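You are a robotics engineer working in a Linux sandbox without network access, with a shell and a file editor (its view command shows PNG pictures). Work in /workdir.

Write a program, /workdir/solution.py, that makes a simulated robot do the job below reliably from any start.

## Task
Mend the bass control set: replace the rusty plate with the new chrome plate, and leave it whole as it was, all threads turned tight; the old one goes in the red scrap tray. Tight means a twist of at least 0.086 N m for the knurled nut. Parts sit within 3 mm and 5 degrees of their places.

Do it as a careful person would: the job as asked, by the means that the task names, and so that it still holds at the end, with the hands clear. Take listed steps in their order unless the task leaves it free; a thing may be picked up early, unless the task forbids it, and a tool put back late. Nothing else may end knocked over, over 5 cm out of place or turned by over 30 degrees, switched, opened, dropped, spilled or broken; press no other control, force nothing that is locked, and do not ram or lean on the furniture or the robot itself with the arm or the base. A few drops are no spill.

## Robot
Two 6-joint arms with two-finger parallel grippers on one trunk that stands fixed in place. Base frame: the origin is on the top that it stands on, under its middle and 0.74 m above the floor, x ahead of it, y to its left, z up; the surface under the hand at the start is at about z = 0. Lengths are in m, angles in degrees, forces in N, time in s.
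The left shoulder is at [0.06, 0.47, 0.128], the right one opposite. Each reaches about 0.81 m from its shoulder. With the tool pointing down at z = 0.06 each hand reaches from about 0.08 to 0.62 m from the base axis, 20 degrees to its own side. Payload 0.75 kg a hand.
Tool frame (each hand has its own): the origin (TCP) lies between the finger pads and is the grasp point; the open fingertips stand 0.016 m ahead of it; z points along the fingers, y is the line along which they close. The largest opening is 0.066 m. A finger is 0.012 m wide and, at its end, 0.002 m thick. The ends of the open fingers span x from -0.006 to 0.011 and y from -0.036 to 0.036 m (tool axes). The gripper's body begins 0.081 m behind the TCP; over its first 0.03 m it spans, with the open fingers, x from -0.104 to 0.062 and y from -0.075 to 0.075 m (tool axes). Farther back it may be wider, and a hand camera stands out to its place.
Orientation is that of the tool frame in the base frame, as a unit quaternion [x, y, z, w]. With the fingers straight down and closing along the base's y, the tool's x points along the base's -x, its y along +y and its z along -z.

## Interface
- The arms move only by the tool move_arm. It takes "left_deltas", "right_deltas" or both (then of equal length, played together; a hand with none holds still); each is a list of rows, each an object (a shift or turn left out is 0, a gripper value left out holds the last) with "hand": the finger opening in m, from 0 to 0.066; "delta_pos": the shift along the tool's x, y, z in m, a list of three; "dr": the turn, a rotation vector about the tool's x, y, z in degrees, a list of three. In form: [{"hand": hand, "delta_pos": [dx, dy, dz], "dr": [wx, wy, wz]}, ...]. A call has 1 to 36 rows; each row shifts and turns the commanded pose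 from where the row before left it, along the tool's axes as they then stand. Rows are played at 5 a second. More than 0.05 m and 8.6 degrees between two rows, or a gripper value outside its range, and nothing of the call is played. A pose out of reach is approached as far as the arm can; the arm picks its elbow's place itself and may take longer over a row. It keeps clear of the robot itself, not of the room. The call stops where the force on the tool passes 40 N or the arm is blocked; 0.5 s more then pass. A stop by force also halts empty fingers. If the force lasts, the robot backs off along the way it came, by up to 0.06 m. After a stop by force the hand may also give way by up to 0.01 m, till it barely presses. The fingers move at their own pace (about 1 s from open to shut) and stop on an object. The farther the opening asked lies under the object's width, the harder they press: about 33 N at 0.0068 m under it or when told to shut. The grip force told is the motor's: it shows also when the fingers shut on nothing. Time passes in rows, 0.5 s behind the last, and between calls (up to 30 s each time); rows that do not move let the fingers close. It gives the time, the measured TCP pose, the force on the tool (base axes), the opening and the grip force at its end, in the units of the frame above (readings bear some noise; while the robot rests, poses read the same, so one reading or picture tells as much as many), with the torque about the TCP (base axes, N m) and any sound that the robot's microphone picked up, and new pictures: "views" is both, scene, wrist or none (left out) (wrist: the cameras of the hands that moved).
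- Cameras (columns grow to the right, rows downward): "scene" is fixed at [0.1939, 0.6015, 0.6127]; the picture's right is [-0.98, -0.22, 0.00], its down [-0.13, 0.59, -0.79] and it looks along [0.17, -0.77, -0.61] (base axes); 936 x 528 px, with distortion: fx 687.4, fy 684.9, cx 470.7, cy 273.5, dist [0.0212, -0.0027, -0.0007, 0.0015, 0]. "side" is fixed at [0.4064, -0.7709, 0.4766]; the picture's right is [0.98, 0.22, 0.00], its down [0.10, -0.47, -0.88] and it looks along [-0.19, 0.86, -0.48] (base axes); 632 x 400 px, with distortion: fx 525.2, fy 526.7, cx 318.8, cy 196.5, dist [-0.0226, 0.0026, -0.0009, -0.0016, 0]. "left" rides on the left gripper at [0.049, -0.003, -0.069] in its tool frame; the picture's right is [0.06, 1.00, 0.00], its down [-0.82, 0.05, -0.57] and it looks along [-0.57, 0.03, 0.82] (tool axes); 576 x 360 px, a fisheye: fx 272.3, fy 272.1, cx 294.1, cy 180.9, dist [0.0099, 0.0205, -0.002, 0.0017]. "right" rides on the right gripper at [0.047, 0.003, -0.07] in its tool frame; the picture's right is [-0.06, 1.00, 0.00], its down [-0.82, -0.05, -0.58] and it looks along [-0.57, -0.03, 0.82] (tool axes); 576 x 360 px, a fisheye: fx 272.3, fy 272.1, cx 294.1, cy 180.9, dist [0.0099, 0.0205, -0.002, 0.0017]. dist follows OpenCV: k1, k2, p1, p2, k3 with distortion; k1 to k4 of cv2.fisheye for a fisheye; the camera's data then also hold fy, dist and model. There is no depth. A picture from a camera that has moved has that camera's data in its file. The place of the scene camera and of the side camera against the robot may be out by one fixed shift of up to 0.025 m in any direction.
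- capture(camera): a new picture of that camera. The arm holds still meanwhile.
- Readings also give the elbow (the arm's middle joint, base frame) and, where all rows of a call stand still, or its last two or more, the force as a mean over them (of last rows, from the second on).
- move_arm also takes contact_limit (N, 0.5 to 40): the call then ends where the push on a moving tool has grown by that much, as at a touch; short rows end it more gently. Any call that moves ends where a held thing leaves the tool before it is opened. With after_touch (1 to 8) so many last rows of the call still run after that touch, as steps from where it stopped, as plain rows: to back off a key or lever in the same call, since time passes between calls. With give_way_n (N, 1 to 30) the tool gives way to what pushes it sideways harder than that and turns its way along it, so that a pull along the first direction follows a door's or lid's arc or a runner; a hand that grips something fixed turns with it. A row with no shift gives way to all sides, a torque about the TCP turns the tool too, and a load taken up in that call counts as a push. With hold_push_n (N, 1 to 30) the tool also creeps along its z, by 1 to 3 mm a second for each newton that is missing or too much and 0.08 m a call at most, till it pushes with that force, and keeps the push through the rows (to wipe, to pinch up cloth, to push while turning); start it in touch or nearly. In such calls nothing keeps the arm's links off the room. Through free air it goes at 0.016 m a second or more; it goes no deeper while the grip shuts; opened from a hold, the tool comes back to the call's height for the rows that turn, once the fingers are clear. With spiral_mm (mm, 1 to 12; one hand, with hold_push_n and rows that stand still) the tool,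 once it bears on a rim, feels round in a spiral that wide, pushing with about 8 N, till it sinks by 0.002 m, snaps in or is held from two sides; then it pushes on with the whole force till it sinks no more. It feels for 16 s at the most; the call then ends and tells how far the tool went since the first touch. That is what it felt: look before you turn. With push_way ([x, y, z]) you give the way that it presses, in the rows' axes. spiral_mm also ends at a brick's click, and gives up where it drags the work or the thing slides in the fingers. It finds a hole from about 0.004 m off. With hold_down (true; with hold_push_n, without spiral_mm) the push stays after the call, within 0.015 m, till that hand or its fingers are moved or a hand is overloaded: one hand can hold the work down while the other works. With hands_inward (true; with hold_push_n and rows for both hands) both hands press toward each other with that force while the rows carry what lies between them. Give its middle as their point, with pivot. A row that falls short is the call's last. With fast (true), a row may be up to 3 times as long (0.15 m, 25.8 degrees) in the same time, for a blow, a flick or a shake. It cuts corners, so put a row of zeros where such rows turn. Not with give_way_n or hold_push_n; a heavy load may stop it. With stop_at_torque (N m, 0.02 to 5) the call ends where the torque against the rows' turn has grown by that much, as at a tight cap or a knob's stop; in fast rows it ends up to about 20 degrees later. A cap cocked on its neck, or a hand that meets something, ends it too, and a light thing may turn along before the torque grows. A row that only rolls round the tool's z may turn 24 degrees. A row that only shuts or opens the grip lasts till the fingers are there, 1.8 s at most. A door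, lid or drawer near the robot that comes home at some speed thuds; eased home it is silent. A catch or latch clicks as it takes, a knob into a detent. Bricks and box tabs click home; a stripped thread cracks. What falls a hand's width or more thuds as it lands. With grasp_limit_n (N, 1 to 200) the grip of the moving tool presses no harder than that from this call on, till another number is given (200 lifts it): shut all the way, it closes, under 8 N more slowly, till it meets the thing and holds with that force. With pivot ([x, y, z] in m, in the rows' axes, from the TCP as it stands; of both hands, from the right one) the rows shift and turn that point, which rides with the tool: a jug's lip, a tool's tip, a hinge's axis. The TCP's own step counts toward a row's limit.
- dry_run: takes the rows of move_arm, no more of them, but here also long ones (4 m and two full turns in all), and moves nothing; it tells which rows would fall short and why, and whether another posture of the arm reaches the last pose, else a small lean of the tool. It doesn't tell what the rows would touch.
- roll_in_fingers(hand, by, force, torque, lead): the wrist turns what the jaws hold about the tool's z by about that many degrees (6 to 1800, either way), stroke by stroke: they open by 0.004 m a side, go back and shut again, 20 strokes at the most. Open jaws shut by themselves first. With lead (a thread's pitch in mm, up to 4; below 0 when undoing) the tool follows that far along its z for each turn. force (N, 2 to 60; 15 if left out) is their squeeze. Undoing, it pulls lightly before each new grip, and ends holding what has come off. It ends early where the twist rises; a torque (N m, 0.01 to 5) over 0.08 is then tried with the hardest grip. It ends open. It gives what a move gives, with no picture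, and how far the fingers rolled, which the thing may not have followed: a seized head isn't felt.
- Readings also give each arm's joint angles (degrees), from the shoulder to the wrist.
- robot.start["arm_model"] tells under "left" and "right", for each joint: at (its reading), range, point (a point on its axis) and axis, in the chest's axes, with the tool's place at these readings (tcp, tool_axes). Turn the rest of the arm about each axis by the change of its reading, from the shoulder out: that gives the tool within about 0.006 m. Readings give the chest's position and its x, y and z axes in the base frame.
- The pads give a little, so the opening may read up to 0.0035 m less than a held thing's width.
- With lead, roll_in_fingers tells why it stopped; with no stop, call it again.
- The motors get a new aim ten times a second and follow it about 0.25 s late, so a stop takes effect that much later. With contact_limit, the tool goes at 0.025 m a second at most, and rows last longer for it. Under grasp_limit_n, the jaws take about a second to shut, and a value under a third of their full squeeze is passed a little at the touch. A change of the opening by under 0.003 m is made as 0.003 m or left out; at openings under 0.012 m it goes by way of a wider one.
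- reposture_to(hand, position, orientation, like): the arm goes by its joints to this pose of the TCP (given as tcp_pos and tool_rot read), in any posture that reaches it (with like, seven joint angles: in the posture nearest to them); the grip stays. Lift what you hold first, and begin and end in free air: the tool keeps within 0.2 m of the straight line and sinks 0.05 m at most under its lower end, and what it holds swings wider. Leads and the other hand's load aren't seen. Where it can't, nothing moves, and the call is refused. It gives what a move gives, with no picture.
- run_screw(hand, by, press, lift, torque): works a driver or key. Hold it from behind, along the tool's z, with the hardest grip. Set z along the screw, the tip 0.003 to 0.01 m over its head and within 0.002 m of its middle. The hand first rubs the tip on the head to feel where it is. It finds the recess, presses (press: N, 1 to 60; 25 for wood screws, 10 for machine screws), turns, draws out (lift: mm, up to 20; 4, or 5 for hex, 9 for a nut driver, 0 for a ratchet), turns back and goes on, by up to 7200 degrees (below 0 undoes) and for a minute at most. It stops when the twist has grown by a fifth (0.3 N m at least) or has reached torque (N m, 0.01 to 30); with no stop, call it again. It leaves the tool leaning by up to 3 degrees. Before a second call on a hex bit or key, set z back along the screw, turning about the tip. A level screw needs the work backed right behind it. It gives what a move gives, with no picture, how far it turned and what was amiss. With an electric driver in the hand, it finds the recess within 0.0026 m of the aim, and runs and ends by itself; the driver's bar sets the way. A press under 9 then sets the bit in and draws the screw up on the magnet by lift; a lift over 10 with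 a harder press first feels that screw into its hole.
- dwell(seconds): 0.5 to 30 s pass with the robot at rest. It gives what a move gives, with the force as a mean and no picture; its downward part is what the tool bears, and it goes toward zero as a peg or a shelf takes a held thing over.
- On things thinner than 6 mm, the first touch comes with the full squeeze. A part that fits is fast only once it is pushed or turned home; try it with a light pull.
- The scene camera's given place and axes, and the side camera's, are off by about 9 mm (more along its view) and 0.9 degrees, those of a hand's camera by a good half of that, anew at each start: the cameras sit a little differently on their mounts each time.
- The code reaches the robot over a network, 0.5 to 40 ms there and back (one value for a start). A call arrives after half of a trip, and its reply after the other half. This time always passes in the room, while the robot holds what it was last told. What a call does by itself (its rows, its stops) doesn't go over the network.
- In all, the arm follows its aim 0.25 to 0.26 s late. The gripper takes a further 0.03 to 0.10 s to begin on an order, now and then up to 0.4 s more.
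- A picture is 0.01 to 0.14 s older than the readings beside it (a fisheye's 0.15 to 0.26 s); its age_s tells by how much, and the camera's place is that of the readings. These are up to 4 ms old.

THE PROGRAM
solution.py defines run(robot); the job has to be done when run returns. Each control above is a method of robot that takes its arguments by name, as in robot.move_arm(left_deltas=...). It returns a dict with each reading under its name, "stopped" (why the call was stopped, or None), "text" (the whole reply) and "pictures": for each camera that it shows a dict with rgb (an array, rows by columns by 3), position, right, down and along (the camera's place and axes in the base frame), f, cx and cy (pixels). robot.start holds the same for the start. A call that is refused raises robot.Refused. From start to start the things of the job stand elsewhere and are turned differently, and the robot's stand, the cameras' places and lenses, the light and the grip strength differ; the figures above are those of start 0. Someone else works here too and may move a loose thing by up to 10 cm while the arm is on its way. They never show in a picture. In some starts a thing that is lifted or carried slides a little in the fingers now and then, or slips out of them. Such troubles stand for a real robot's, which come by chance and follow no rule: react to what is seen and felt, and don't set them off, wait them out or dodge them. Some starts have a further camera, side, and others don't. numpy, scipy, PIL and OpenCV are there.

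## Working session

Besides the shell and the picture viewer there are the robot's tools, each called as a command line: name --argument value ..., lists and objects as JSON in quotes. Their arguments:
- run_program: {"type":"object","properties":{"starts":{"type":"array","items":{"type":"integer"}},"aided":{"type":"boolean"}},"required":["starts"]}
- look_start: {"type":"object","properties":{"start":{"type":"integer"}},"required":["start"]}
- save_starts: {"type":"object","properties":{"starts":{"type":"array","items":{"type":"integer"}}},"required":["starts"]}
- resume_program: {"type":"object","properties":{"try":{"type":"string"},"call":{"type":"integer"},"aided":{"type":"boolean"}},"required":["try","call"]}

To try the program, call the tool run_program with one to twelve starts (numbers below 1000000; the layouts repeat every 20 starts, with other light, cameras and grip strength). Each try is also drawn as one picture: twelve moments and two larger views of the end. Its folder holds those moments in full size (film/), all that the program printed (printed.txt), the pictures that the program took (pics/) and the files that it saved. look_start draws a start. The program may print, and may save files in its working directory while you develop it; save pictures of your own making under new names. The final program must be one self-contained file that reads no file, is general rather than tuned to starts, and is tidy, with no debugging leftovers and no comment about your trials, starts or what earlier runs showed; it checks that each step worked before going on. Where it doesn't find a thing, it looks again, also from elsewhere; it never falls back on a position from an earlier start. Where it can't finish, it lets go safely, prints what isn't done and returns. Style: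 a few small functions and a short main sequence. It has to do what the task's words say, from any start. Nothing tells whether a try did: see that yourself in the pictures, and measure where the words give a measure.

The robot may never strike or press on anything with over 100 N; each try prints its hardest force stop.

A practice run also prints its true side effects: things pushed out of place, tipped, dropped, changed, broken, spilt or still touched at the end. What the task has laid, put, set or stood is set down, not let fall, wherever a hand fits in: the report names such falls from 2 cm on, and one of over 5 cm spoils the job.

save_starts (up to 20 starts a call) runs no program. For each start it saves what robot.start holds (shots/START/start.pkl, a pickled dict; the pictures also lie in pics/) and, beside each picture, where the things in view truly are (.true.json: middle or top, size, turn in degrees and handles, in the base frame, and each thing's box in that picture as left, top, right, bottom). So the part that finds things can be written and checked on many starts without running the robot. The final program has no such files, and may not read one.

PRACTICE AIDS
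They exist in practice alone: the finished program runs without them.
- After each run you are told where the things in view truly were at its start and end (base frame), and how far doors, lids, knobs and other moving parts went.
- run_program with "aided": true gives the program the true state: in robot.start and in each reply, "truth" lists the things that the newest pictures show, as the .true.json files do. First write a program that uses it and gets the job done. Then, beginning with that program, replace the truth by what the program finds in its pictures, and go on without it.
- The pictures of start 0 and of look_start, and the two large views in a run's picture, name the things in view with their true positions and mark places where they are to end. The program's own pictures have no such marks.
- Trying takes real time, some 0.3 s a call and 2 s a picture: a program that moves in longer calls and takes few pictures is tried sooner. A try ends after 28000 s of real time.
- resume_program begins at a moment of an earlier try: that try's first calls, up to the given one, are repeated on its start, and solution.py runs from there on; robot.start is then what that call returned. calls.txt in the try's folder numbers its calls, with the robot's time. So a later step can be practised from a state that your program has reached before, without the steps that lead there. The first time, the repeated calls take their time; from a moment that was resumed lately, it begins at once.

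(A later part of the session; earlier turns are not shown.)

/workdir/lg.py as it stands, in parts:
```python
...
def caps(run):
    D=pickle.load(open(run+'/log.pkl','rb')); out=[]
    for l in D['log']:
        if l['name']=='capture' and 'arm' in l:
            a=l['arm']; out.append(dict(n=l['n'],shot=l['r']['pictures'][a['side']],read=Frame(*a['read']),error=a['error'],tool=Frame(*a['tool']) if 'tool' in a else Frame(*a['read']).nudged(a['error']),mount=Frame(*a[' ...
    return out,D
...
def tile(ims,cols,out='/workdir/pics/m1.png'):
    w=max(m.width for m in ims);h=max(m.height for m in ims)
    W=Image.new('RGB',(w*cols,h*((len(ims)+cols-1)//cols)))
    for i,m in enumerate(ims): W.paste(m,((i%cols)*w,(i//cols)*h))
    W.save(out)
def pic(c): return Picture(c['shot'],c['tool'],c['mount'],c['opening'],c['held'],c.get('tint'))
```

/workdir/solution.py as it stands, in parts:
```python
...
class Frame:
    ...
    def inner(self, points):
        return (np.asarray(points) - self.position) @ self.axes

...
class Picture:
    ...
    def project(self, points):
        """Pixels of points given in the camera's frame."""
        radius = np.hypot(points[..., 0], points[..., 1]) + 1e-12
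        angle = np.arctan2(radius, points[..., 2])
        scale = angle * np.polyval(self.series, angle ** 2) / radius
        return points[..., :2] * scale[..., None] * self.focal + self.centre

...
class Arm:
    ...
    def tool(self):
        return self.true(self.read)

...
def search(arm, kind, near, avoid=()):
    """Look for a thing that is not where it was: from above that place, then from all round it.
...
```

View /workdir/runs/070_start100/film.png

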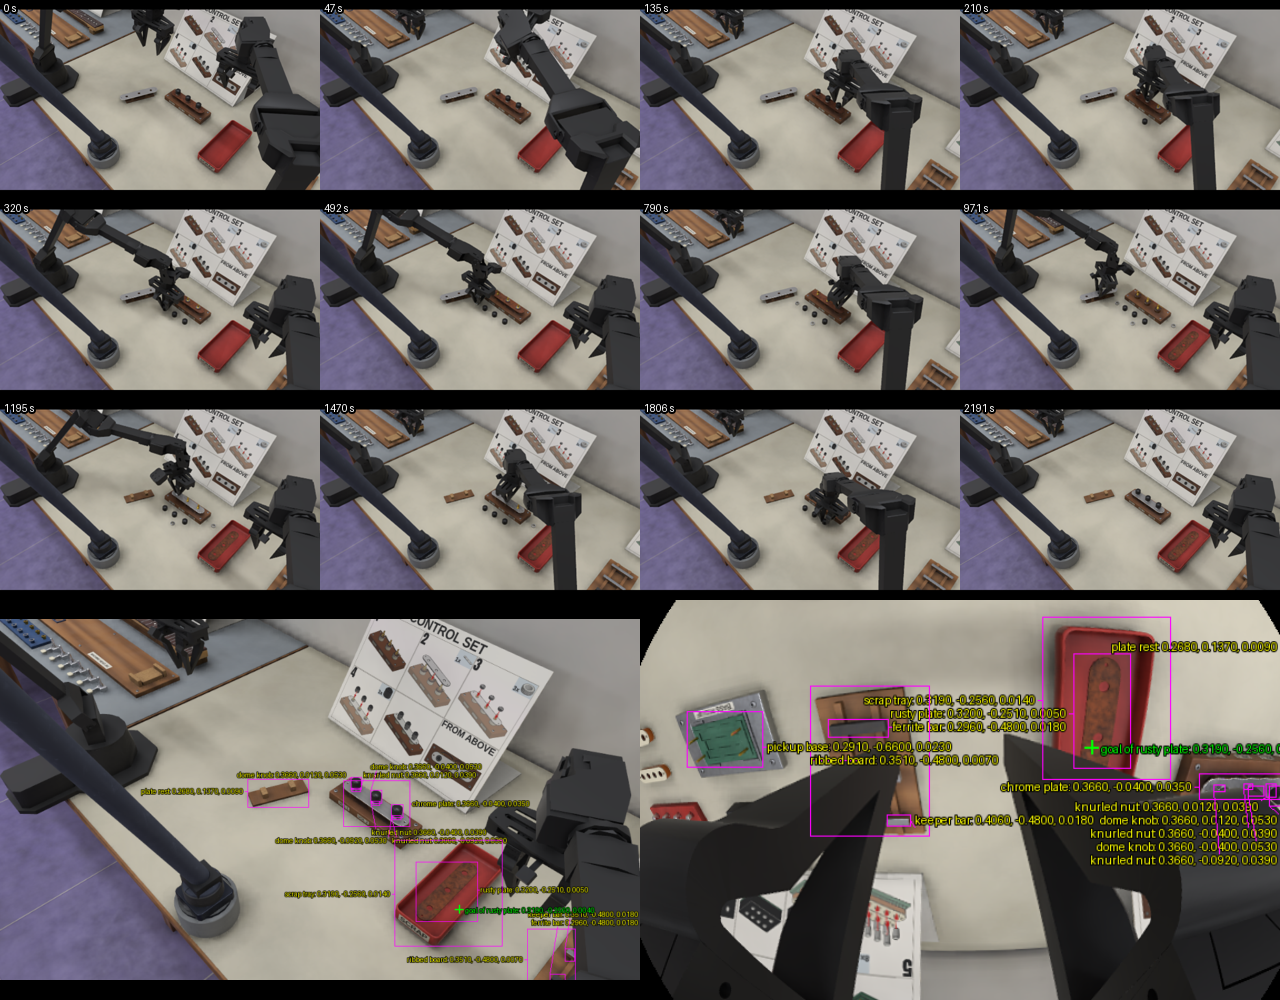

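run_program --starts '[111,112,113,114,116,117,119,120,121,123,124,125]'

```text
start 111: the program ran to its end; ended at 2039 s after 2170 calls; force stops 0; side effects: none; picture: runs/073_start111/film.png
truly, at the start (base frame, m): chrome plate middle [0.228, 0.195, 0.019], turned 38.0 degrees; knurled nut middle [0.316, 0.062, 0.039], turned -90.0 degrees; dome knob middle [0.316, 0.062, 0.053], turned -90.0 degrees; knurled nut middle [0.316, 0.01, 0.039], turned -90.0 degrees; dome knob middle [0.316, 0.01, 0.053], turned -90.0 degrees; knurled nut middle [0.316, -0.042, 0.039], turned -90.0 degrees; dome knob middle [0.316, -0.042, 0.053], turned -90.0 degrees; rusty plate middle [0.316, 0.01, 0.035], turned -90.0 degrees; red scrap tray top [0.306, -0.162, 0.004], turned -81.0 degrees; plate rest middle [0.228, 0.195, 0.009], turned -52.0 degrees; scrap tray middle [0.306, -0.162, 0.014], turned -81.0 degrees; leaflet middle [0.542, 0.091, 0.133], turned -94.0 degrees; keeper bar middle [0.301, -0.43, 0.018], turned -90.0 degrees; keeper bar middle [0.356, -0.43, 0.018], turned -90.0 degrees; ferrite bar middle [0.246, -0.43, 0.018], turned -90.0 degrees; ribbed board middle [0.301, -0.43, 0.007], turned -90.0 degrees
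truly, at the end (base frame, m): chrome plate middle [0.316, 0.01, 0.035], turned -90.0 degrees; knurled nut middle [0.316, 0.062, 0.039], turned 154.0 degrees; dome knob middle [0.316, 0.062, 0.053], turned -90.0 degrees; knurled nut middle [0.316, 0.01, 0.039], turned 159.0 degrees; dome knob middle [0.316, 0.01, 0.053], turned -89.0 degrees; knurled nut middle [0.316, -0.042, 0.039], turned 144.0 degrees; dome knob middle [0.316, -0.042, 0.053], turned -89.0 degrees; rusty plate middle [0.307, -0.162, 0.005], turned -171.0 degrees; red scrap tray top [0.308, -0.164, 0.004], turned -81.0 degrees; ferrite bar middle [0.246, -0.43, 0.018], turned -90.0 degrees; keeper bar middle [0.301, -0.43, 0.018], turned -90.0 degrees; ribbed board middle [0.301, -0.43, 0.007], turned -90.0 degrees; keeper bar middle [0.356, -0.43, 0.018], turned -90.0 degrees; plate rest middle [0.228, 0.195, 0.009], turned -52.0 degrees; pickup base middle [0.241, -0.61, 0.023], turned -90.0 degrees; scrap tray middle [0.308, -0.164, 0.014], turned -81.0 degrees
The chrome plate is fitted, its nuts are tight, the knobs are on and the rusty plate is in the tray.

start 112: the program ran to its end; ended at 2022 s after 2134 calls; force stops 0; side effects: none; picture: runs/073_start112/film.png
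truly, at the start (base frame, m): chrome plate middle [0.283, 0.27, 0.019], turned 22.0 degrees; knurled nut middle [0.366, 0.162, 0.039], turned -90.0 degrees; dome knob middle [0.366, 0.162, 0.053], turned -90.0 degrees; knurled nut middle [0.366, 0.11, 0.039], turned -90.0 degrees; dome knob middle [0.366, 0.11, 0.053], turned -90.0 degrees; knurled nut middle [0.366, 0.058, 0.039], turned -90.0 degrees; dome knob middle [0.366, 0.058, 0.053], turned -90.0 degrees; rusty plate middle [0.366, 0.11, 0.035], turned -90.0 degrees; red scrap tray top [0.461, 0.08, 0.004], turned 170.0 degrees; plate rest middle [0.283, 0.27, 0.009], turned -68.0 degrees; scrap tray middle [0.461, 0.08, 0.014], turned 170.0 degrees; leaflet middle [0.636, 0.106, 0.133], turned -90.0 degrees; ferrite bar middle [0.296, -0.33, 0.018], turned -90.0 degrees; keeper bar middle [0.351, -0.33, 0.018], turned -90.0 degrees; ribbed board middle [0.351, -0.33, 0.007], turned -90.0 degrees; keeper bar middle [0.406, -0.33, 0.018], turned -90.0 degrees
truly, at the end (base frame, m): chrome plate middle [0.366, 0.111, 0.035], turned -90.0 degrees; knurled nut middle [0.366, 0.162, 0.039], turned 129.0 degrees; dome knob middle [0.366, 0.162, 0.053], turned -123.0 degrees; knurled nut middle [0.366, 0.11, 0.039], turned 117.0 degrees; dome knob middle [0.366, 0.11, 0.053], turned -91.0 degrees; knurled nut middle [0.366, 0.058, 0.039], turned 157.0 degrees; dome knob middle [0.366, 0.058, 0.053], turned -133.0 degrees; rusty plate middle [0.461, 0.078, 0.005], turned -99.0 degrees; red scrap tray top [0.459, 0.08, 0.004], turned 170.0 degrees; ferrite bar middle [0.296, -0.33, 0.018], turned -90.0 degrees; keeper bar middle [0.351, -0.33, 0.018], turned -90.0 degrees; pickup base middle [0.291, -0.51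, 0.023], turned -90.0 degrees; plate rest middle [0.282, 0.27, 0.009], turned -68.0 degrees; ribbed board middle [0.351, -0.33, 0.007], turned -90.0 degrees; keeper bar middle [0.406, -0.33, 0.018], turned -90.0 degrees; pickup shell middle [0.411, -0.51, 0.011], turned -90.0 degrees
The chrome plate is fitted, its nuts are tight, the knobs are on and the rusty plate is in the tray.

start 113: the program ran to its end; ended at 2075 s after 2199 calls; force stops 0; side effects: none; picture: runs/073_start113/film.png
truly, at the start (base frame, m): chrome plate middle [0.414, 0.293, 0.019], turned 24.0 degrees; knurled nut middle [0.366, 0.112, 0.039], turned -90.0 degrees; dome knob middle [0.366, 0.112, 0.053], turned -90.0 degrees; knurled nut middle [0.366, 0.06, 0.039], turned -90.0 degrees; dome knob middle [0.366, 0.06, 0.053], turned -90.0 degrees; knurled nut middle [0.366, 0.008, 0.039], turned -90.0 degrees; dome knob middle [0.366, 0.008, 0.053], turned -90.0 degrees; rusty plate middle [0.366, 0.06, 0.035], turned -90.0 degrees; red scrap tray top [0.369, -0.138, 0.004], turned -58.0 degrees; scrap tray middle [0.369, -0.138, 0.014], turned -58.0 degrees; plate rest middle [0.414, 0.293, 0.009], turned -66.0 degrees; leaflet middle [0.632, 0.099, 0.133], turned -91.0 degrees; keeper bar middle [0.351, -0.38, 0.018], turned -90.0 degrees; ferrite bar middle [0.296, -0.38, 0.018], turned -90.0 degrees; keeper bar middle [0.406, -0.38, 0.018], turned -90.0 degrees; ribbed board middle [0.351, -0.38, 0.007], turned -90.0 degrees
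truly, at the end (base frame, m): chrome plate middle [0.366, 0.06, 0.035], turned -90.0 degrees; knurled nut middle [0.366, 0.112, 0.039], turned 125.0 degrees; dome knob middle [0.366, 0.112, 0.053], turned -91.0 degrees; knurled nut middle [0.366, 0.06, 0.039], turned 167.0 degrees; dome knob middle [0.366, 0.06, 0.053], turned -90.0 degrees; knurled nut middle [0.366, 0.008, 0.039], turned -116.0 degrees; dome knob middle [0.366, 0.008, 0.053], turned -89.0 degrees; rusty plate middle [0.366, -0.129, 0.005], turned 33.0 degrees; red scrap tray top [0.371, -0.136, 0.004], turned -58.0 degrees; ferrite bar middle [0.296, -0.38, 0.018], turned -90.0 degrees; keeper bar middle [0.351, -0.38, 0.018], turned -90.0 degrees; ribbed board middle [0.351, -0.38, 0.007], turned -90.0 degrees; keeper bar middle [0.406, -0.38, 0.018], turned -90.0 degrees; pickup base middle [0.291, -0.56, 0.023], turned -90.0 degrees; plate rest middle [0.413, 0.293, 0.009], turned -66.0 degrees; pickup shell middle [0.411, -0.56, 0.011], turned -90.0 degrees
The chrome plate is fitted, its nuts are tight, the knobs are on and the rusty plate is in the tray.

start 114: the program ran to its end; ended at 2192 s after 2320 calls; force stops 0; side effects: none; picture: runs/073_start114/film.png
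truly, at the start (base frame, m): chrome plate middle [0.129, 0.092, 0.019], turned -15.0 degrees; knurled nut middle [0.266, 0.062, 0.039], turned -90.0 degrees; dome knob middle [0.266, 0.062, 0.053], turned -90.0 degrees; knurled nut middle [0.266, 0.01, 0.039], turned -90.0 degrees; dome knob middle [0.266, 0.01, 0.053], turned -90.0 degrees; knurled nut middle [0.266, -0.042, 0.039], turned -90.0 degrees; dome knob middle [0.266, -0.042, 0.053], turned -90.0 degrees; rusty plate middle [0.266, 0.01, 0.035], turned -90.0 degrees; red scrap tray top [0.295, -0.193, 0.004], turned -94.0 degrees; leaflet middle [0.48, 0.091, 0.133], turned -86.0 degrees; scrap tray middle [0.295, -0.193, 0.014], turned -94.0 degrees; plate rest middle [0.129, 0.092, 0.009], turned -105.0 degrees; keeper bar middle [0.306, -0.43, 0.018], turned -90.0 degrees; keeper bar middle [0.251, -0.43, 0.018], turned -90.0 degrees; ribbed board middle [0.251, -0.43, 0.007], turned -90.0 degrees; ferrite bar middle [0.196, -0.43, 0.018], turned -90.0 degrees
truly, at the end (base frame, m): chrome plate middle [0.267, 0.01, 0.035], turned -90.0 degrees; knurled nut middle [0.266, 0.062, 0.039], turned 148.0 degrees; dome knob middle [0.266, 0.062, 0.053], turned -112.0 degrees; knurled nut middle [0.266, 0.01, 0.039], turned 154.0 degrees; dome knob middle [0.266, 0.01, 0.053], turned -91.0 degrees; knurled nut middle [0.266, -0.042, 0.039], turned 140.0 degrees; dome knob middle [0.266, -0.042, 0.053], turned -88.0 degrees; rusty plate middle [0.298, -0.194, 0.005], turned 176.0 degrees; red scrap tray top [0.297, -0.193, 0.004], turned -94.0 degrees; keeper bar middle [0.251, -0.43, 0.018], turned -90.0 degrees; ferrite bar middle [0.196, -0.43, 0.018], turned -90.0 degrees; keeper bar middle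 [0.306, -0.43, 0.018], turned -90.0 degrees; ribbed board middle [0.251, -0.43, 0.007], turned -90.0 degrees; scrap tray middle [0.297, -0.193, 0.014], turned -94.0 degrees; pickup base middle [0.191, -0.61, 0.023], turned -90.0 degrees; pickup shell middle [0.311, -0.61, 0.011], turned -90.0 degrees
The chrome plate is fitted, its nuts are tight, the knobs are on and the rusty plate is in the tray.

start 116: the program ran to its end; ended at 2085 s after 2162 calls; force stops 0; side effects: none; picture: runs/073_start116/film.png
truly, at the start (base frame, m): chrome plate middle [0.289, 0.198, 0.019], turned 20.0 degrees; knurled nut middle [0.316, 0.012, 0.039], turned -90.0 degrees; dome knob middle [0.316, 0.012, 0.053], turned -90.0 degrees; knurled nut middle [0.316, -0.04, 0.039], turned -90.0 degrees; dome knob middle [0.316, -0.04, 0.053], turned -90.0 degrees; knurled nut middle [0.316, -0.092, 0.039], turned -90.0 degrees; dome knob middle [0.316, -0.092, 0.053], turned -90.0 degrees; rusty plate middle [0.316, -0.04, 0.035], turned -90.0 degrees; red scrap tray top [0.338, -0.219, 0.004], turned -105.0 degrees; scrap tray middle [0.338, -0.219, 0.014], turned -105.0 degrees; plate rest middle [0.289, 0.198, 0.009], turned -70.0 degrees; leaflet middle [0.589, 0.067, 0.133], turned -91.0 degrees; keeper bar middle [0.301, -0.48, 0.018], turned -90.0 degrees; keeper bar middle [0.356, -0.48, 0.018], turned -90.0 degrees; ferrite bar middle [0.246, -0.48, 0.018], turned -90.0 degrees; ribbed board middle [0.301, -0.48, 0.007], turned -90.0 degrees
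truly, at the end (base frame, m): chrome plate middle [0.316, -0.039, 0.035], turned -91.0 degrees; knurled nut middle [0.316, 0.012, 0.039], turned 160.0 degrees; dome knob middle [0.316, 0.012, 0.053], turned -90.0 degrees; knurled nut middle [0.316, -0.04, 0.039], turned 136.0 degrees; dome knob middle [0.316, -0.04, 0.053], turned -90.0 degrees; knurled nut middle [0.316, -0.092, 0.039], turned 133.0 degrees; dome knob middle [0.316, -0.092, 0.053], turned -89.0 degrees; rusty plate middle [0.343, -0.22, 0.005], turned 164.0 degrees; red scrap tray top [0.339, -0.219, 0.004], turned -105.0 degrees; ferrite bar middle [0.246, -0.48, 0.018], turned -90.0 degrees; keeper bar middle [0.301, -0.48, 0.018], turned -90.0 degrees; ribbed board middle [0.301, -0.48, 0.007], turned -90.0 degrees; keeper bar middle [0.356, -0.48, 0.018], turned -90.0 degrees; scrap tray middle [0.339, -0.219, 0.014], turned -105.0 degrees; plate rest middle [0.289, 0.198, 0.009], turned -70.0 degrees; pickup base middle [0.241, -0.66, 0.023], turned -90.0 degrees
The chrome plate is fitted, its nuts are tight, the knobs are on and the rusty plate is in the tray.

start 117: the program ran to its end; ended at 2102 s after 2171 calls; force stops 0; side effects: none; picture: runs/073_start117/film.png
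truly, at the start (base frame, m): chrome plate middle [0.331, 0.16, 0.019], turned 0.0 degrees; knurled nut middle [0.316, 0.062, 0.039], turned -90.0 degrees; dome knob middle [0.316, 0.062, 0.053], turned -90.0 degrees; knurled nut middle [0.316, 0.01, 0.039], turned -90.0 degrees; dome knob middle [0.316, 0.01, 0.053], turned -90.0 degrees; knurled nut middle [0.316, -0.042, 0.039], turned -90.0 degrees; dome knob middle [0.316, -0.042, 0.053], turned -90.0 degrees; rusty plate middle [0.316, 0.01, 0.035], turned -90.0 degrees; red scrap tray top [0.227, -0.177, 0.004], turned -105.0 degrees; plate rest middle [0.331, 0.16, 0.009], turned -90.0 degrees; scrap tray middle [0.227, -0.177, 0.014], turned -105.0 degrees; leaflet middle [0.581, -0.086, 0.133], turned -95.0 degrees; keeper bar middle [0.356, -0.43, 0.018], turned -90.0 degrees; keeper bar middle [0.301, -0.43, 0.018], turned -90.0 degrees; ribbed board middle [0.301, -0.43, 0.007], turned -90.0 degrees; ferrite bar middle [0.246, -0.43, 0.018], turned -90.0 degrees
truly, at the end (base frame, m): chrome plate middle [0.316, 0.011, 0.035], turned -90.0 degrees; knurled nut middle [0.316, 0.062, 0.039], turned 153.0 degrees; dome knob middle [0.316, 0.062, 0.053], turned -91.0 degrees; knurled nut middle [0.316, 0.01, 0.039], turned 159.0 degrees; dome knob middle [0.316, 0.01, 0.053], turned -92.0 degrees; knurled nut middle [0.316, -0.042, 0.039], turned 135.0 degrees; dome knob middle [0.316, -0.042, 0.053], turned -90.0 degrees; rusty plate middle [0.226, -0.174, 0.005], turned 164.0 degrees; red scrap tray top [0.227, -0.177, 0.004], turned -105.0 degrees; ferrite bar middle [0.246, -0.43, 0.018], turned -90.0 degrees; keeper bar middle [0.301, -0.43, 0.018], turned -90.0 degrees; ribbed board middle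 [0.301, -0.43, 0.007], turned -90.0 degrees; keeper bar middle [0.356, -0.43, 0.018], turned -90.0 degrees; scrap tray middle [0.227, -0.177, 0.014], turned -105.0 degrees; pickup base middle [0.241, -0.61, 0.023], turned -90.0 degrees; plate rest middle [0.33, 0.16, 0.009], turned -90.0 degrees
The chrome plate is fitted, its nuts are tight, the knobs are on and the rusty plate is in the tray.

start 119: the program ran to its end; ended at 1989 s after 2168 calls; force stops 0; side effects: none; picture: runs/073_start119/film.png
truly, at the start (base frame, m): chrome plate middle [0.144, 0.181, 0.019], turned 5.0 degrees; knurled nut middle [0.266, 0.062, 0.039], turned -90.0 degrees; dome knob middle [0.266, 0.062, 0.053], turned -90.0 degrees; knurled nut middle [0.266, 0.01, 0.039], turned -90.0 degrees; dome knob middle [0.266, 0.01, 0.053], turned -90.0 degrees; knurled nut middle [0.266, -0.042, 0.039], turned -90.0 degrees; dome knob middle [0.266, -0.042, 0.053], turned -90.0 degrees; rusty plate middle [0.266, 0.01, 0.035], turned -90.0 degrees; red scrap tray top [0.217, -0.156, 0.004], turned -120.0 degrees; leaflet middle [0.48, 0.039, 0.133], turned -84.0 degrees; scrap tray middle [0.217, -0.156, 0.014], turned -120.0 degrees; plate rest middle [0.144, 0.181, 0.009], turned -85.0 degrees; keeper bar middle [0.306, -0.43, 0.018], turned -90.0 degrees; keeper bar middle [0.251, -0.43, 0.018], turned -90.0 degrees; ribbed board middle [0.251, -0.43, 0.007], turned -90.0 degrees; ferrite bar middle [0.196, -0.43, 0.018], turned -90.0 degrees
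truly, at the end (base frame, m): chrome plate middle [0.266, 0.011, 0.035], turned -90.0 degrees; knurled nut middle [0.266, 0.062, 0.039], turned 156.0 degrees; dome knob middle [0.266, 0.062, 0.053], turned -90.0 degrees; knurled nut middle [0.266, 0.01, 0.039], turned 153.0 degrees; dome knob middle [0.266, 0.01, 0.053], turned -89.0 degrees; knurled nut middle [0.266, -0.042, 0.039], turned 141.0 degrees; dome knob middle [0.266, -0.042, 0.053], turned -90.0 degrees; rusty plate middle [0.221, -0.158, 0.005], turned -31.0 degrees; red scrap tray top [0.216, -0.157, 0.004], turned -120.0 degrees; keeper bar middle [0.251, -0.43, 0.018], turned -90.0 degrees; keeper bar middle [0.306, -0.43, 0.018], turned -90.0 degrees; ferrite bar middle [0.196, -0.43, 0.018], turned -90.0 degrees; ribbed board middle [0.251, -0.43, 0.007], turned -90.0 degrees; scrap tray middle [0.216, -0.157, 0.014], turned -120.0 degrees; plate rest middle [0.144, 0.181, 0.009], turned -85.0 degrees; pickup shell middle [0.311, -0.61, 0.011], turned -90.0 degrees
The chrome plate is fitted, its nuts are tight, the knobs are on and the rusty plate is in the tray.

start 120: the program ran to its end; ended at 2082 s after 2193 calls; force stops 0; side effects: none; picture: runs/073_start120/film.png
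truly, at the start (base frame, m): chrome plate middle [0.268, 0.137, 0.019], turned -23.0 degrees; knurled nut middle [0.366, 0.012, 0.039], turned -90.0 degrees; dome knob middle [0.366, 0.012, 0.053], turned -90.0 degrees; knurled nut middle [0.366, -0.04, 0.039], turned -90.0 degrees; dome knob middle [0.366, -0.04, 0.053], turned -90.0 degrees; knurled nut middle [0.366, -0.092, 0.039], turned -90.0 degrees; dome knob middle [0.366, -0.092, 0.053], turned -90.0 degrees; rusty plate middle [0.366, -0.04, 0.035], turned -90.0 degrees; red scrap tray top [0.318, -0.256, 0.004], turned -88.0 degrees; plate rest middle [0.268, 0.137, 0.009], turned -113.0 degrees; leaflet middle [0.608, 0.037, 0.133], turned -94.0 degrees; scrap tray middle [0.318, -0.256, 0.014], turned -88.0 degrees; ferrite bar middle [0.296, -0.48, 0.018], turned -90.0 degrees; keeper bar middle [0.351, -0.48, 0.018], turned -90.0 degrees; ribbed board middle [0.351, -0.48, 0.007], turned -90.0 degrees; keeper bar middle [0.406, -0.48, 0.018], turned -90.0 degrees
truly, at the end (base frame, m): chrome plate middle [0.366, -0.039, 0.035], turned 91.0 degrees; knurled nut middle [0.366, 0.012, 0.039], turned 164.0 degrees; dome knob middle [0.366, 0.012, 0.053], turned -71.0 degrees; knurled nut middle [0.366, -0.04, 0.039], turned 140.0 degrees; dome knob middle [0.366, -0.04, 0.053], turned -89.0 degrees; knurled nut middle [0.366, -0.092, 0.039], turned 128.0 degrees; dome knob middle [0.366, -0.092, 0.053], turned -89.0 degrees; rusty plate middle [0.318, -0.253, 0.005], turned -179.0 degrees; red scrap tray top [0.318, -0.256, 0.004], turned -88.0 degrees; ferrite bar middle [0.296, -0.48, 0.018], turned -90.0 degrees; keeper bar middle [0.351, -0.48, 0.018], turned -90.0 degrees; scrap tray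 middle [0.318, -0.256, 0.014], turned -88.0 degrees; ribbed board middle [0.351, -0.48, 0.007], turned -90.0 degrees; keeper bar middle [0.406, -0.48, 0.018], turned -90.0 degrees; plate rest middle [0.268, 0.137, 0.009], turned -112.0 degrees; pickup base middle [0.291, -0.66, 0.023], turned -90.0 degrees
The chrome plate is fitted, its nuts are tight, the knobs are on and the rusty plate is in the tray.

start 121: the program ran to its end; ended at 2130 s after 2169 calls; force stops 0; side effects: none; picture: runs/073_start121/film.png
truly, at the start (base frame, m): chrome plate middle [0.405, 0.202, 0.019], turned 32.0 degrees; knurled nut middle [0.316, 0.062, 0.039], turned -90.0 degrees; dome knob middle [0.316, 0.062, 0.053], turned -90.0 degrees; knurled nut middle [0.316, 0.01, 0.039], turned -90.0 degrees; dome knob middle [0.316, 0.01, 0.053], turned -90.0 degrees; knurled nut middle [0.316, -0.042, 0.039], turned -90.0 degrees; dome knob middle [0.316, -0.042, 0.053], turned -90.0 degrees; rusty plate middle [0.316, 0.01, 0.035], turned -90.0 degrees; red scrap tray top [0.223, -0.042, 0.004], turned 5.0 degrees; leaflet middle [0.492, -0.111, 0.133], turned -82.0 degrees; plate rest middle [0.405, 0.202, 0.009], turned -58.0 degrees; scrap tray middle [0.223, -0.042, 0.014], turned 5.0 degrees; keeper bar middle [0.356, -0.43, 0.018], turned -90.0 degrees; keeper bar middle [0.301, -0.43, 0.018], turned -90.0 degrees; ribbed board middle [0.301, -0.43, 0.007], turned -90.0 degrees; ferrite bar middle [0.246, -0.43, 0.018], turned -90.0 degrees
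truly, at the end (base frame, m): chrome plate middle [0.316, 0.011, 0.035], turned -90.0 degrees; knurled nut middle [0.316, 0.062, 0.039], turned 153.0 degrees; dome knob middle [0.316, 0.062, 0.053], turned -90.0 degrees; knurled nut middle [0.316, 0.01, 0.039], turned 158.0 degrees; dome knob middle [0.316, 0.01, 0.053], turned -90.0 degrees; knurled nut middle [0.316, -0.042, 0.039], turned 142.0 degrees; dome knob middle [0.316, -0.042, 0.053], turned -88.0 degrees; rusty plate middle [0.223, -0.042, 0.005], turned -84.0 degrees; red scrap tray top [0.224, -0.044, 0.004], turned 5.0 degrees; ferrite bar middle [0.246, -0.43, 0.018], turned -90.0 degrees; keeper bar middle [0.301, -0.43, 0.018], turned -90.0 degrees; ribbed board middle [0.301, -0.43, 0.007], turned -90.0 degrees; keeper bar middle [0.356, -0.43, 0.018], turned -90.0 degrees; pickup base middle [0.241, -0.61, 0.023], turned -90.0 degrees; plate rest middle [0.405, 0.202, 0.009], turned -58.0 degrees; pickup shell middle [0.361, -0.61, 0.011], turned -90.0 degrees
The chrome plate is fitted, its nuts are tight, the knobs are on and the rusty plate is in the tray.

start 123: the program ran to its end; ended at 2061 s after 2138 calls; force stops 0; side effects: none; picture: runs/073_start123/film.png
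truly, at the start (base frame, m): chrome plate middle [0.34, 0.235, 0.019], turned -22.0 degrees; knurled nut middle [0.316, 0.062, 0.039], turned -90.0 degrees; dome knob middle [0.316, 0.062, 0.053], turned -90.0 degrees; knurled nut middle [0.316, 0.01, 0.039], turned -90.0 degrees; dome knob middle [0.316, 0.01, 0.053], turned -90.0 degrees; knurled nut middle [0.316, -0.042, 0.039], turned -90.0 degrees; dome knob middle [0.316, -0.042, 0.053], turned -90.0 degrees; rusty plate middle [0.316, 0.01, 0.035], turned -90.0 degrees; red scrap tray top [0.361, -0.218, 0.004], turned -111.0 degrees; plate rest middle [0.34, 0.235, 0.009], turned -112.0 degrees; scrap tray middle [0.361, -0.218, 0.014], turned -111.0 degrees; leaflet middle [0.562, 0.09, 0.133], turned -93.0 degrees; keeper bar middle [0.301, -0.43, 0.018], turned -90.0 degrees; keeper bar middle [0.356, -0.43, 0.018], turned -90.0 degrees; ferrite bar middle [0.246, -0.43, 0.018], turned -90.0 degrees; ribbed board middle [0.301, -0.43, 0.007], turned -90.0 degrees
truly, at the end (base frame, m): chrome plate middle [0.316, 0.01, 0.035], turned -90.0 degrees; knurled nut middle [0.316, 0.062, 0.039], turned 161.0 degrees; dome knob middle [0.316, 0.062, 0.053], turned -92.0 degrees; knurled nut middle [0.316, 0.01, 0.039], turned 159.0 degrees; dome knob middle [0.316, 0.01, 0.053], turned -91.0 degrees; knurled nut middle [0.316, -0.042, 0.039], turned 135.0 degrees; dome knob middle [0.316, -0.042, 0.053], turned -90.0 degrees; rusty plate middle [0.362, -0.22, 0.005], turned 157.0 degrees; red scrap tray top [0.361, -0.22, 0.004], turned -111.0 degrees; ferrite bar middle [0.246, -0.43, 0.018], turned -90.0 degrees; keeper bar middle [0.301, -0.43, 0.018], turned -90.0 degrees; ribbed board middle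 [0.301, -0.43, 0.007], turned -90.0 degrees; keeper bar middle [0.356, -0.43, 0.018], turned -90.0 degrees; plate rest middle [0.34, 0.235, 0.009], turned -112.0 degrees; scrap tray middle [0.361, -0.22, 0.014], turned -111.0 degrees; pickup base middle [0.241, -0.61, 0.023], turned -90.0 degrees
The chrome plate is fitted, its nuts are tight, the knobs are on and the rusty plate is in the tray.

start 124: the program ran to its end; ended at 2063 s after 2235 calls; force stops 0; side effects: none; picture: runs/073_start124/film.png
truly, at the start (base frame, m): chrome plate middle [0.296, 0.291, 0.019], turned -29.0 degrees; knurled nut middle [0.266, 0.112, 0.039], turned -90.0 degrees; dome knob middle [0.266, 0.112, 0.053], turned -90.0 degrees; knurled nut middle [0.266, 0.06, 0.039], turned -90.0 degrees; dome knob middle [0.266, 0.06, 0.053], turned -90.0 degrees; knurled nut middle [0.266, 0.008, 0.039], turned -90.0 degrees; dome knob middle [0.266, 0.008, 0.053], turned -90.0 degrees; rusty plate middle [0.266, 0.06, 0.035], turned -90.0 degrees; red scrap tray top [0.298, -0.105, 0.004], turned 82.0 degrees; scrap tray middle [0.298, -0.105, 0.014], turned 82.0 degrees; plate rest middle [0.296, 0.291, 0.009], turned -119.0 degrees; leaflet middle [0.549, 0.128, 0.133], turned -90.0 degrees; keeper bar middle [0.306, -0.38, 0.018], turned -90.0 degrees; keeper bar middle [0.251, -0.38, 0.018], turned -90.0 degrees; ribbed board middle [0.251, -0.38, 0.007], turned -90.0 degrees; ferrite bar middle [0.196, -0.38, 0.018], turned -90.0 degrees
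truly, at the end (base frame, m): chrome plate middle [0.266, 0.061, 0.035], turned -91.0 degrees; knurled nut middle [0.266, 0.112, 0.039], turned 152.0 degrees; dome knob middle [0.266, 0.112, 0.053], turned -91.0 degrees; knurled nut middle [0.266, 0.06, 0.039], turned 157.0 degrees; dome knob middle [0.266, 0.06, 0.053], turned -90.0 degrees; knurled nut middle [0.266, 0.008, 0.039], turned 147.0 degrees; dome knob middle [0.266, 0.008, 0.053], turned -90.0 degrees; rusty plate middle [0.297, -0.1, 0.005], turned 173.0 degrees; red scrap tray top [0.298, -0.106, 0.004], turned 82.0 degrees; keeper bar middle [0.251, -0.38, 0.018], turned -90.0 degrees; ferrite bar middle [0.196, -0.38, 0.018], turned -90.0 degrees; keeper bar middle [0.306, -0.38, 0.018], turned -90.0 degrees; ribbed board middle [0.251, -0.38, 0.007], turned -90.0 degrees; plate rest middle [0.296, 0.291, 0.009], turned -119.0 degrees; pickup base middle [0.191, -0.56, 0.023], turned -90.0 degrees; pickup shell middle [0.311, -0.56, 0.011], turned -90.0 degrees
The chrome plate is fitted, its nuts are tight, the knobs are on and the rusty plate is in the tray.

start 125: the program ran to its end; ended at 2252 s after 2416 calls; force stops 0; side effects: none; picture: runs/073_start125/film.png
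truly, at the start (base frame, m): chrome plate middle [0.319, 0.135, 0.019], turned -33.0 degrees; knurled nut middle [0.266, 0.012, 0.039], turned -90.0 degrees; dome knob middle [0.266, 0.012, 0.053], turned -90.0 degrees; knurled nut middle [0.266, -0.04, 0.039], turned -90.0 degrees; dome knob middle [0.266, -0.04, 0.053], turned -90.0 degrees; knurled nut middle [0.266, -0.092, 0.039], turned -90.0 degrees; dome knob middle [0.266, -0.092, 0.053], turned -90.0 degrees; rusty plate middle [0.266, -0.04, 0.035], turned -90.0 degrees; red scrap tray top [0.226, -0.277, 0.004], turned -87.0 degrees; plate rest middle [0.319, 0.135, 0.009], turned -123.0 degrees; leaflet middle [0.529, -0.047, 0.133], turned -86.0 degrees; scrap tray middle [0.226, -0.277, 0.014], turned -87.0 degrees; keeper bar middle [0.306, -0.48, 0.018], turned -90.0 degrees; keeper bar middle [0.251, -0.48, 0.018], turned -90.0 degrees; ribbed board middle [0.251, -0.48, 0.007], turned -90.0 degrees; ferrite bar middle [0.196, -0.48, 0.018], turned -90.0 degrees
truly, at the end (base frame, m): chrome plate middle [0.266, -0.04, 0.035], turned -90.0 degrees; knurled nut middle [0.266, 0.012, 0.039], turned -111.0 degrees; dome knob middle [0.266, 0.012, 0.053], turned -90.0 degrees; knurled nut middle [0.266, -0.04, 0.039], turned 148.0 degrees; dome knob middle [0.266, -0.04, 0.053], turned -90.0 degrees; knurled nut middle [0.266, -0.092, 0.039], turned 145.0 degrees; dome knob middle [0.266, -0.092, 0.053], turned -90.0 degrees; rusty plate middle [0.228, -0.273, 0.005], turned -177.0 degrees; red scrap tray top [0.227, -0.28, 0.004], turned -87.0 degrees; keeper bar middle [0.251, -0.48, 0.018], turned -90.0 degrees; ferrite bar middle [0.196, -0.48, 0.018], turned -90.0 degrees; scrap tray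 middle [0.227, -0.28, 0.014], turned -87.0 degrees; keeper bar middle [0.306, -0.48, 0.018], turned -90.0 degrees; ribbed board middle [0.251, -0.48, 0.007], turned -90.0 degrees; plate rest middle [0.319, 0.135, 0.009], turned -123.0 degrees; pickup base middle [0.191, -0.66, 0.023], turned -90.0 degrees
The chrome plate is fitted, its nuts are tight, the knobs are on and the rusty plate is in the tray.
```

```bash
cd /workdir && cp solution.py old/solution_073.py && cp -r src old/src_073 && python3 - <<'E'
exec(open('lg.py').read())
import re
ims=[]
for run in ('070_start100','070_start103','070_start110','070_start107'):
    C,D=caps('runs/'+run); by={c['n']:c for c in C}
    for l in open('runs/'+run+'/trace.txt'):
        m=re.search(r'^ *(\d+) +find knob r8 \[([^\]]+)\]',l)
        if m:
            c=by[int(m[1])]; p=pic(c); q=np.array(m[2].split(),float)/1e3+[0,0,.01]
            u=p.project((p.tool@p.mount).inner(q)).astype(int)
            a=c['shot']['rgb'][u[1]-40:u[1]+40,u[0]-40:u[0]+40]
            ims.append(Image.fromarray(np.uint8(255*(a/255)**0.55)).resize((240,240),Image.BICUBIC))
tile(ims[:12],6)
E
ls runs/073_start112/film
```

```text
00_0s.png
01_47s.png
02_131s.png
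03_201s.png
04_308s.png
05_472s.png
06_718s.png
07_885s.png
08_1095s.png
09_1348s.png
10_1660s.png
11_2022s.png
```

View /workdir/pics/m1.png

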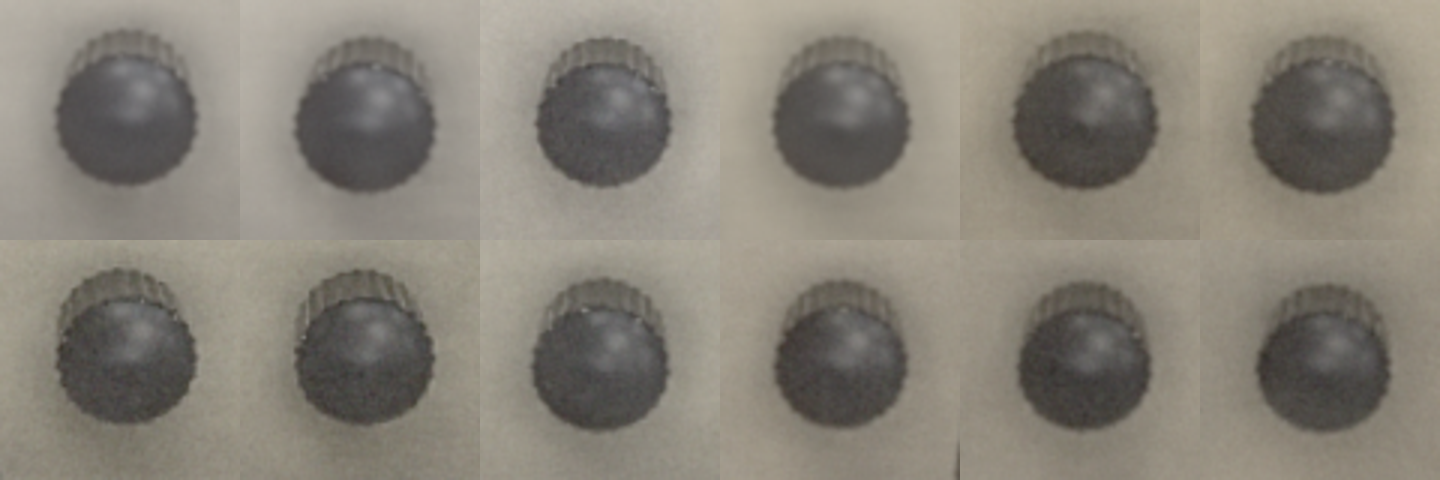

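View /workdir/runs/073_start112/film.png

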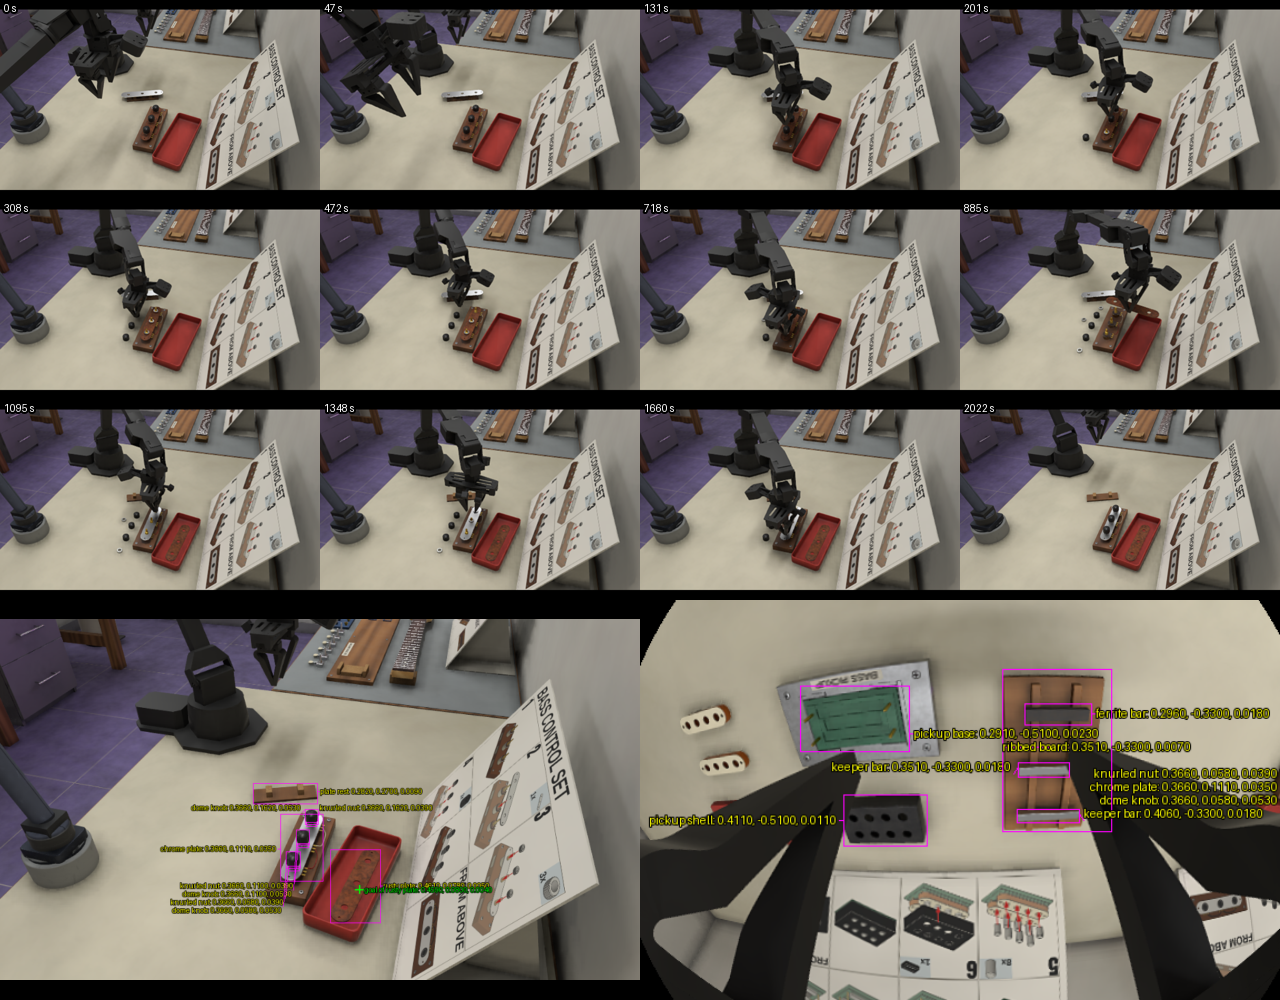

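```bash
cd /workdir && cat > t_push.py <<'E'
import glob,re,collections
for name,slack in (('push_knob',6),('start_nut',8)):
    H=collections.Counter()
    for run in sorted(glob.glob('runs/059_start*')+glob.glob('runs/064_start*')+glob.glob('runs/070_start*')):
        L=open(run+'/trace.txt').read().split('\n'); out=[]
        for i,l in enumerate(L):
            if '>> '+name in l:
                ind=l.index('>>'); blk=[]
                for m in L[i+1:]:
                    if '>>' in m and m.index('>>')<=ind: break
                    blk.append(m)
                t=[float(m.split()[-1]) for m in blk if ' touch ' in m]; w=[m.split()[-1] for m in blk if ' glide ' in m or 'press' in m][:-1]
                H[len(t)]+=1
                if name=='push_knob' and (len(t)>1 or len(set(w))>1): out.append('%s n%d w%s'%(l.split()[-1][4:],len(t),'>'.join(dict.fromkeys(w))))
        if out: print(run[5:],'; '.join(out))
    print(name,sorted(H.items()))
E
python3 t_push.py; sed -n '/>> carry knob/,$p' runs/070_start105/trace.txt | awk '$1>=2080 && $1<2195' | grep -v "fit_base\|correct" | cut -c1-150
```

```text
059_start81 -29.0 n1 w18.8>19.0; 22.9 n1 w19.0>18.8
059_start84 17.0 n2 w18.7
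064_start101 22.2 n2 w18.9
064_start102 66.9 n1 w18.3>18.0
064_start91 8.5 n2 w18.9
064_start96 9.9 n2 w18.9
070_start100 -98.8 n5 w18.7; -46.8 n5 w18.4>18.0; 5.2 n1 w18.7>18.0
070_start107 112.1 n2 w18.9
070_start115 10.8 n2 w18.9
push_knob [(0, 1), (1, 97), (2, 6), (5, 2)]
start_nut [(0, 10), (1, 107)]
2080 >> carry knob-96.3
2080   >> pick_up knob-96.3
2081     >> hover
2086       find knob r30 [200.1 -95.8   0. ] [0.  0.  0.2] d [0. 0.] s 0.98
2089     >> hover
2093       find knob r30 [199.3 -95.8   0. ] [0.  0.  0.2] d [-0.8  0. ] s 0.98
2108     glide True miss [-0.7  0.1 -0.5  0.9 -0.1  0. ] r tip [198.7 -95.5  34.5] F [0. 0. 4.] w 33.6
2110     find knob r8 [199.3 -95.8   0. ] [0.  0.  0.2] d [0. 0.] s 0.83
2110     fit_outline [199.  -95.8  -0. ] [-0.  -0.   0.2] d [-0.3  0.  -0.  -0.  -0.  -0. ] q 1.00
2119     glide True miss [-0.2 -0.4  0.7  0.9 -0.1  0. ] r tip [198.9 -96.    5.7] F [1. 1. 3.] w 33.6
2123     glide False miss [-0.1  0.2  7.2  0.9 -0.1  0. ] r tip [199.  -95.4   0.2] F [-2. -0.  9.] w 33.8
2123     touch 0.2
2134     glide True miss [ 0.1 -0.2  0.3  0.9 -0.1  0. ] r tip [199.2 -95.8   2.3] F [1. 1. 3.] w 33.6
2139     grasp True r tip [198.8 -96.1   1.6] F [-2. -4.  0.] w 18.8
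2146     glide True miss [ 0.1 -0.1  0.4 -0.8  0.2 -0. ] r tip [198.9 -96.4  12. ] F [ 2.  3. -5.] w 18.8
2148     fit_outline [ 3.  -0.2 17.6] [-0. -0.  0.] d [ 0.1 -0.2  0.  -0.  -0.   0. ] q 0.81
2148   >> push_knob knob-96.3
2148     >> approach
2163     glide True miss [ 0.5 -0.4  0.2  0.  -0.   0. ] r tip [269.7 -96.5  60.8] F [0. 1. 3.] w 18.6
2167     glide True miss [-0.2 -0.6  0.6  0.  -0.2 -0.3] r tip [269.  -96.6  51.2] F [-0.  1.  5.] w 18.6
2171     glide False miss [-0.4 -0.4  7.9 -0.1 -0.  -0.2] r tip [268.8 -96.5  46.5] F [ 1.  2. 10.] w 18.6
2171     touch 0.9
2179     [move_arm] heard: snap
2179     press dz 5.5 r tip [268.9 -96.4  45.5] F [-3. -4. 20.] w 18.6
2192     glide True miss [ 0.5  0.2 -0.9 -0.2  0.2  0.1] r tip [271.  -92.4  65.5] F [-1.  1. -4.] w 34.4
2193 >> carry knob-44.3
2193   >> pick_up knob-44.3
2194     >> hover
```

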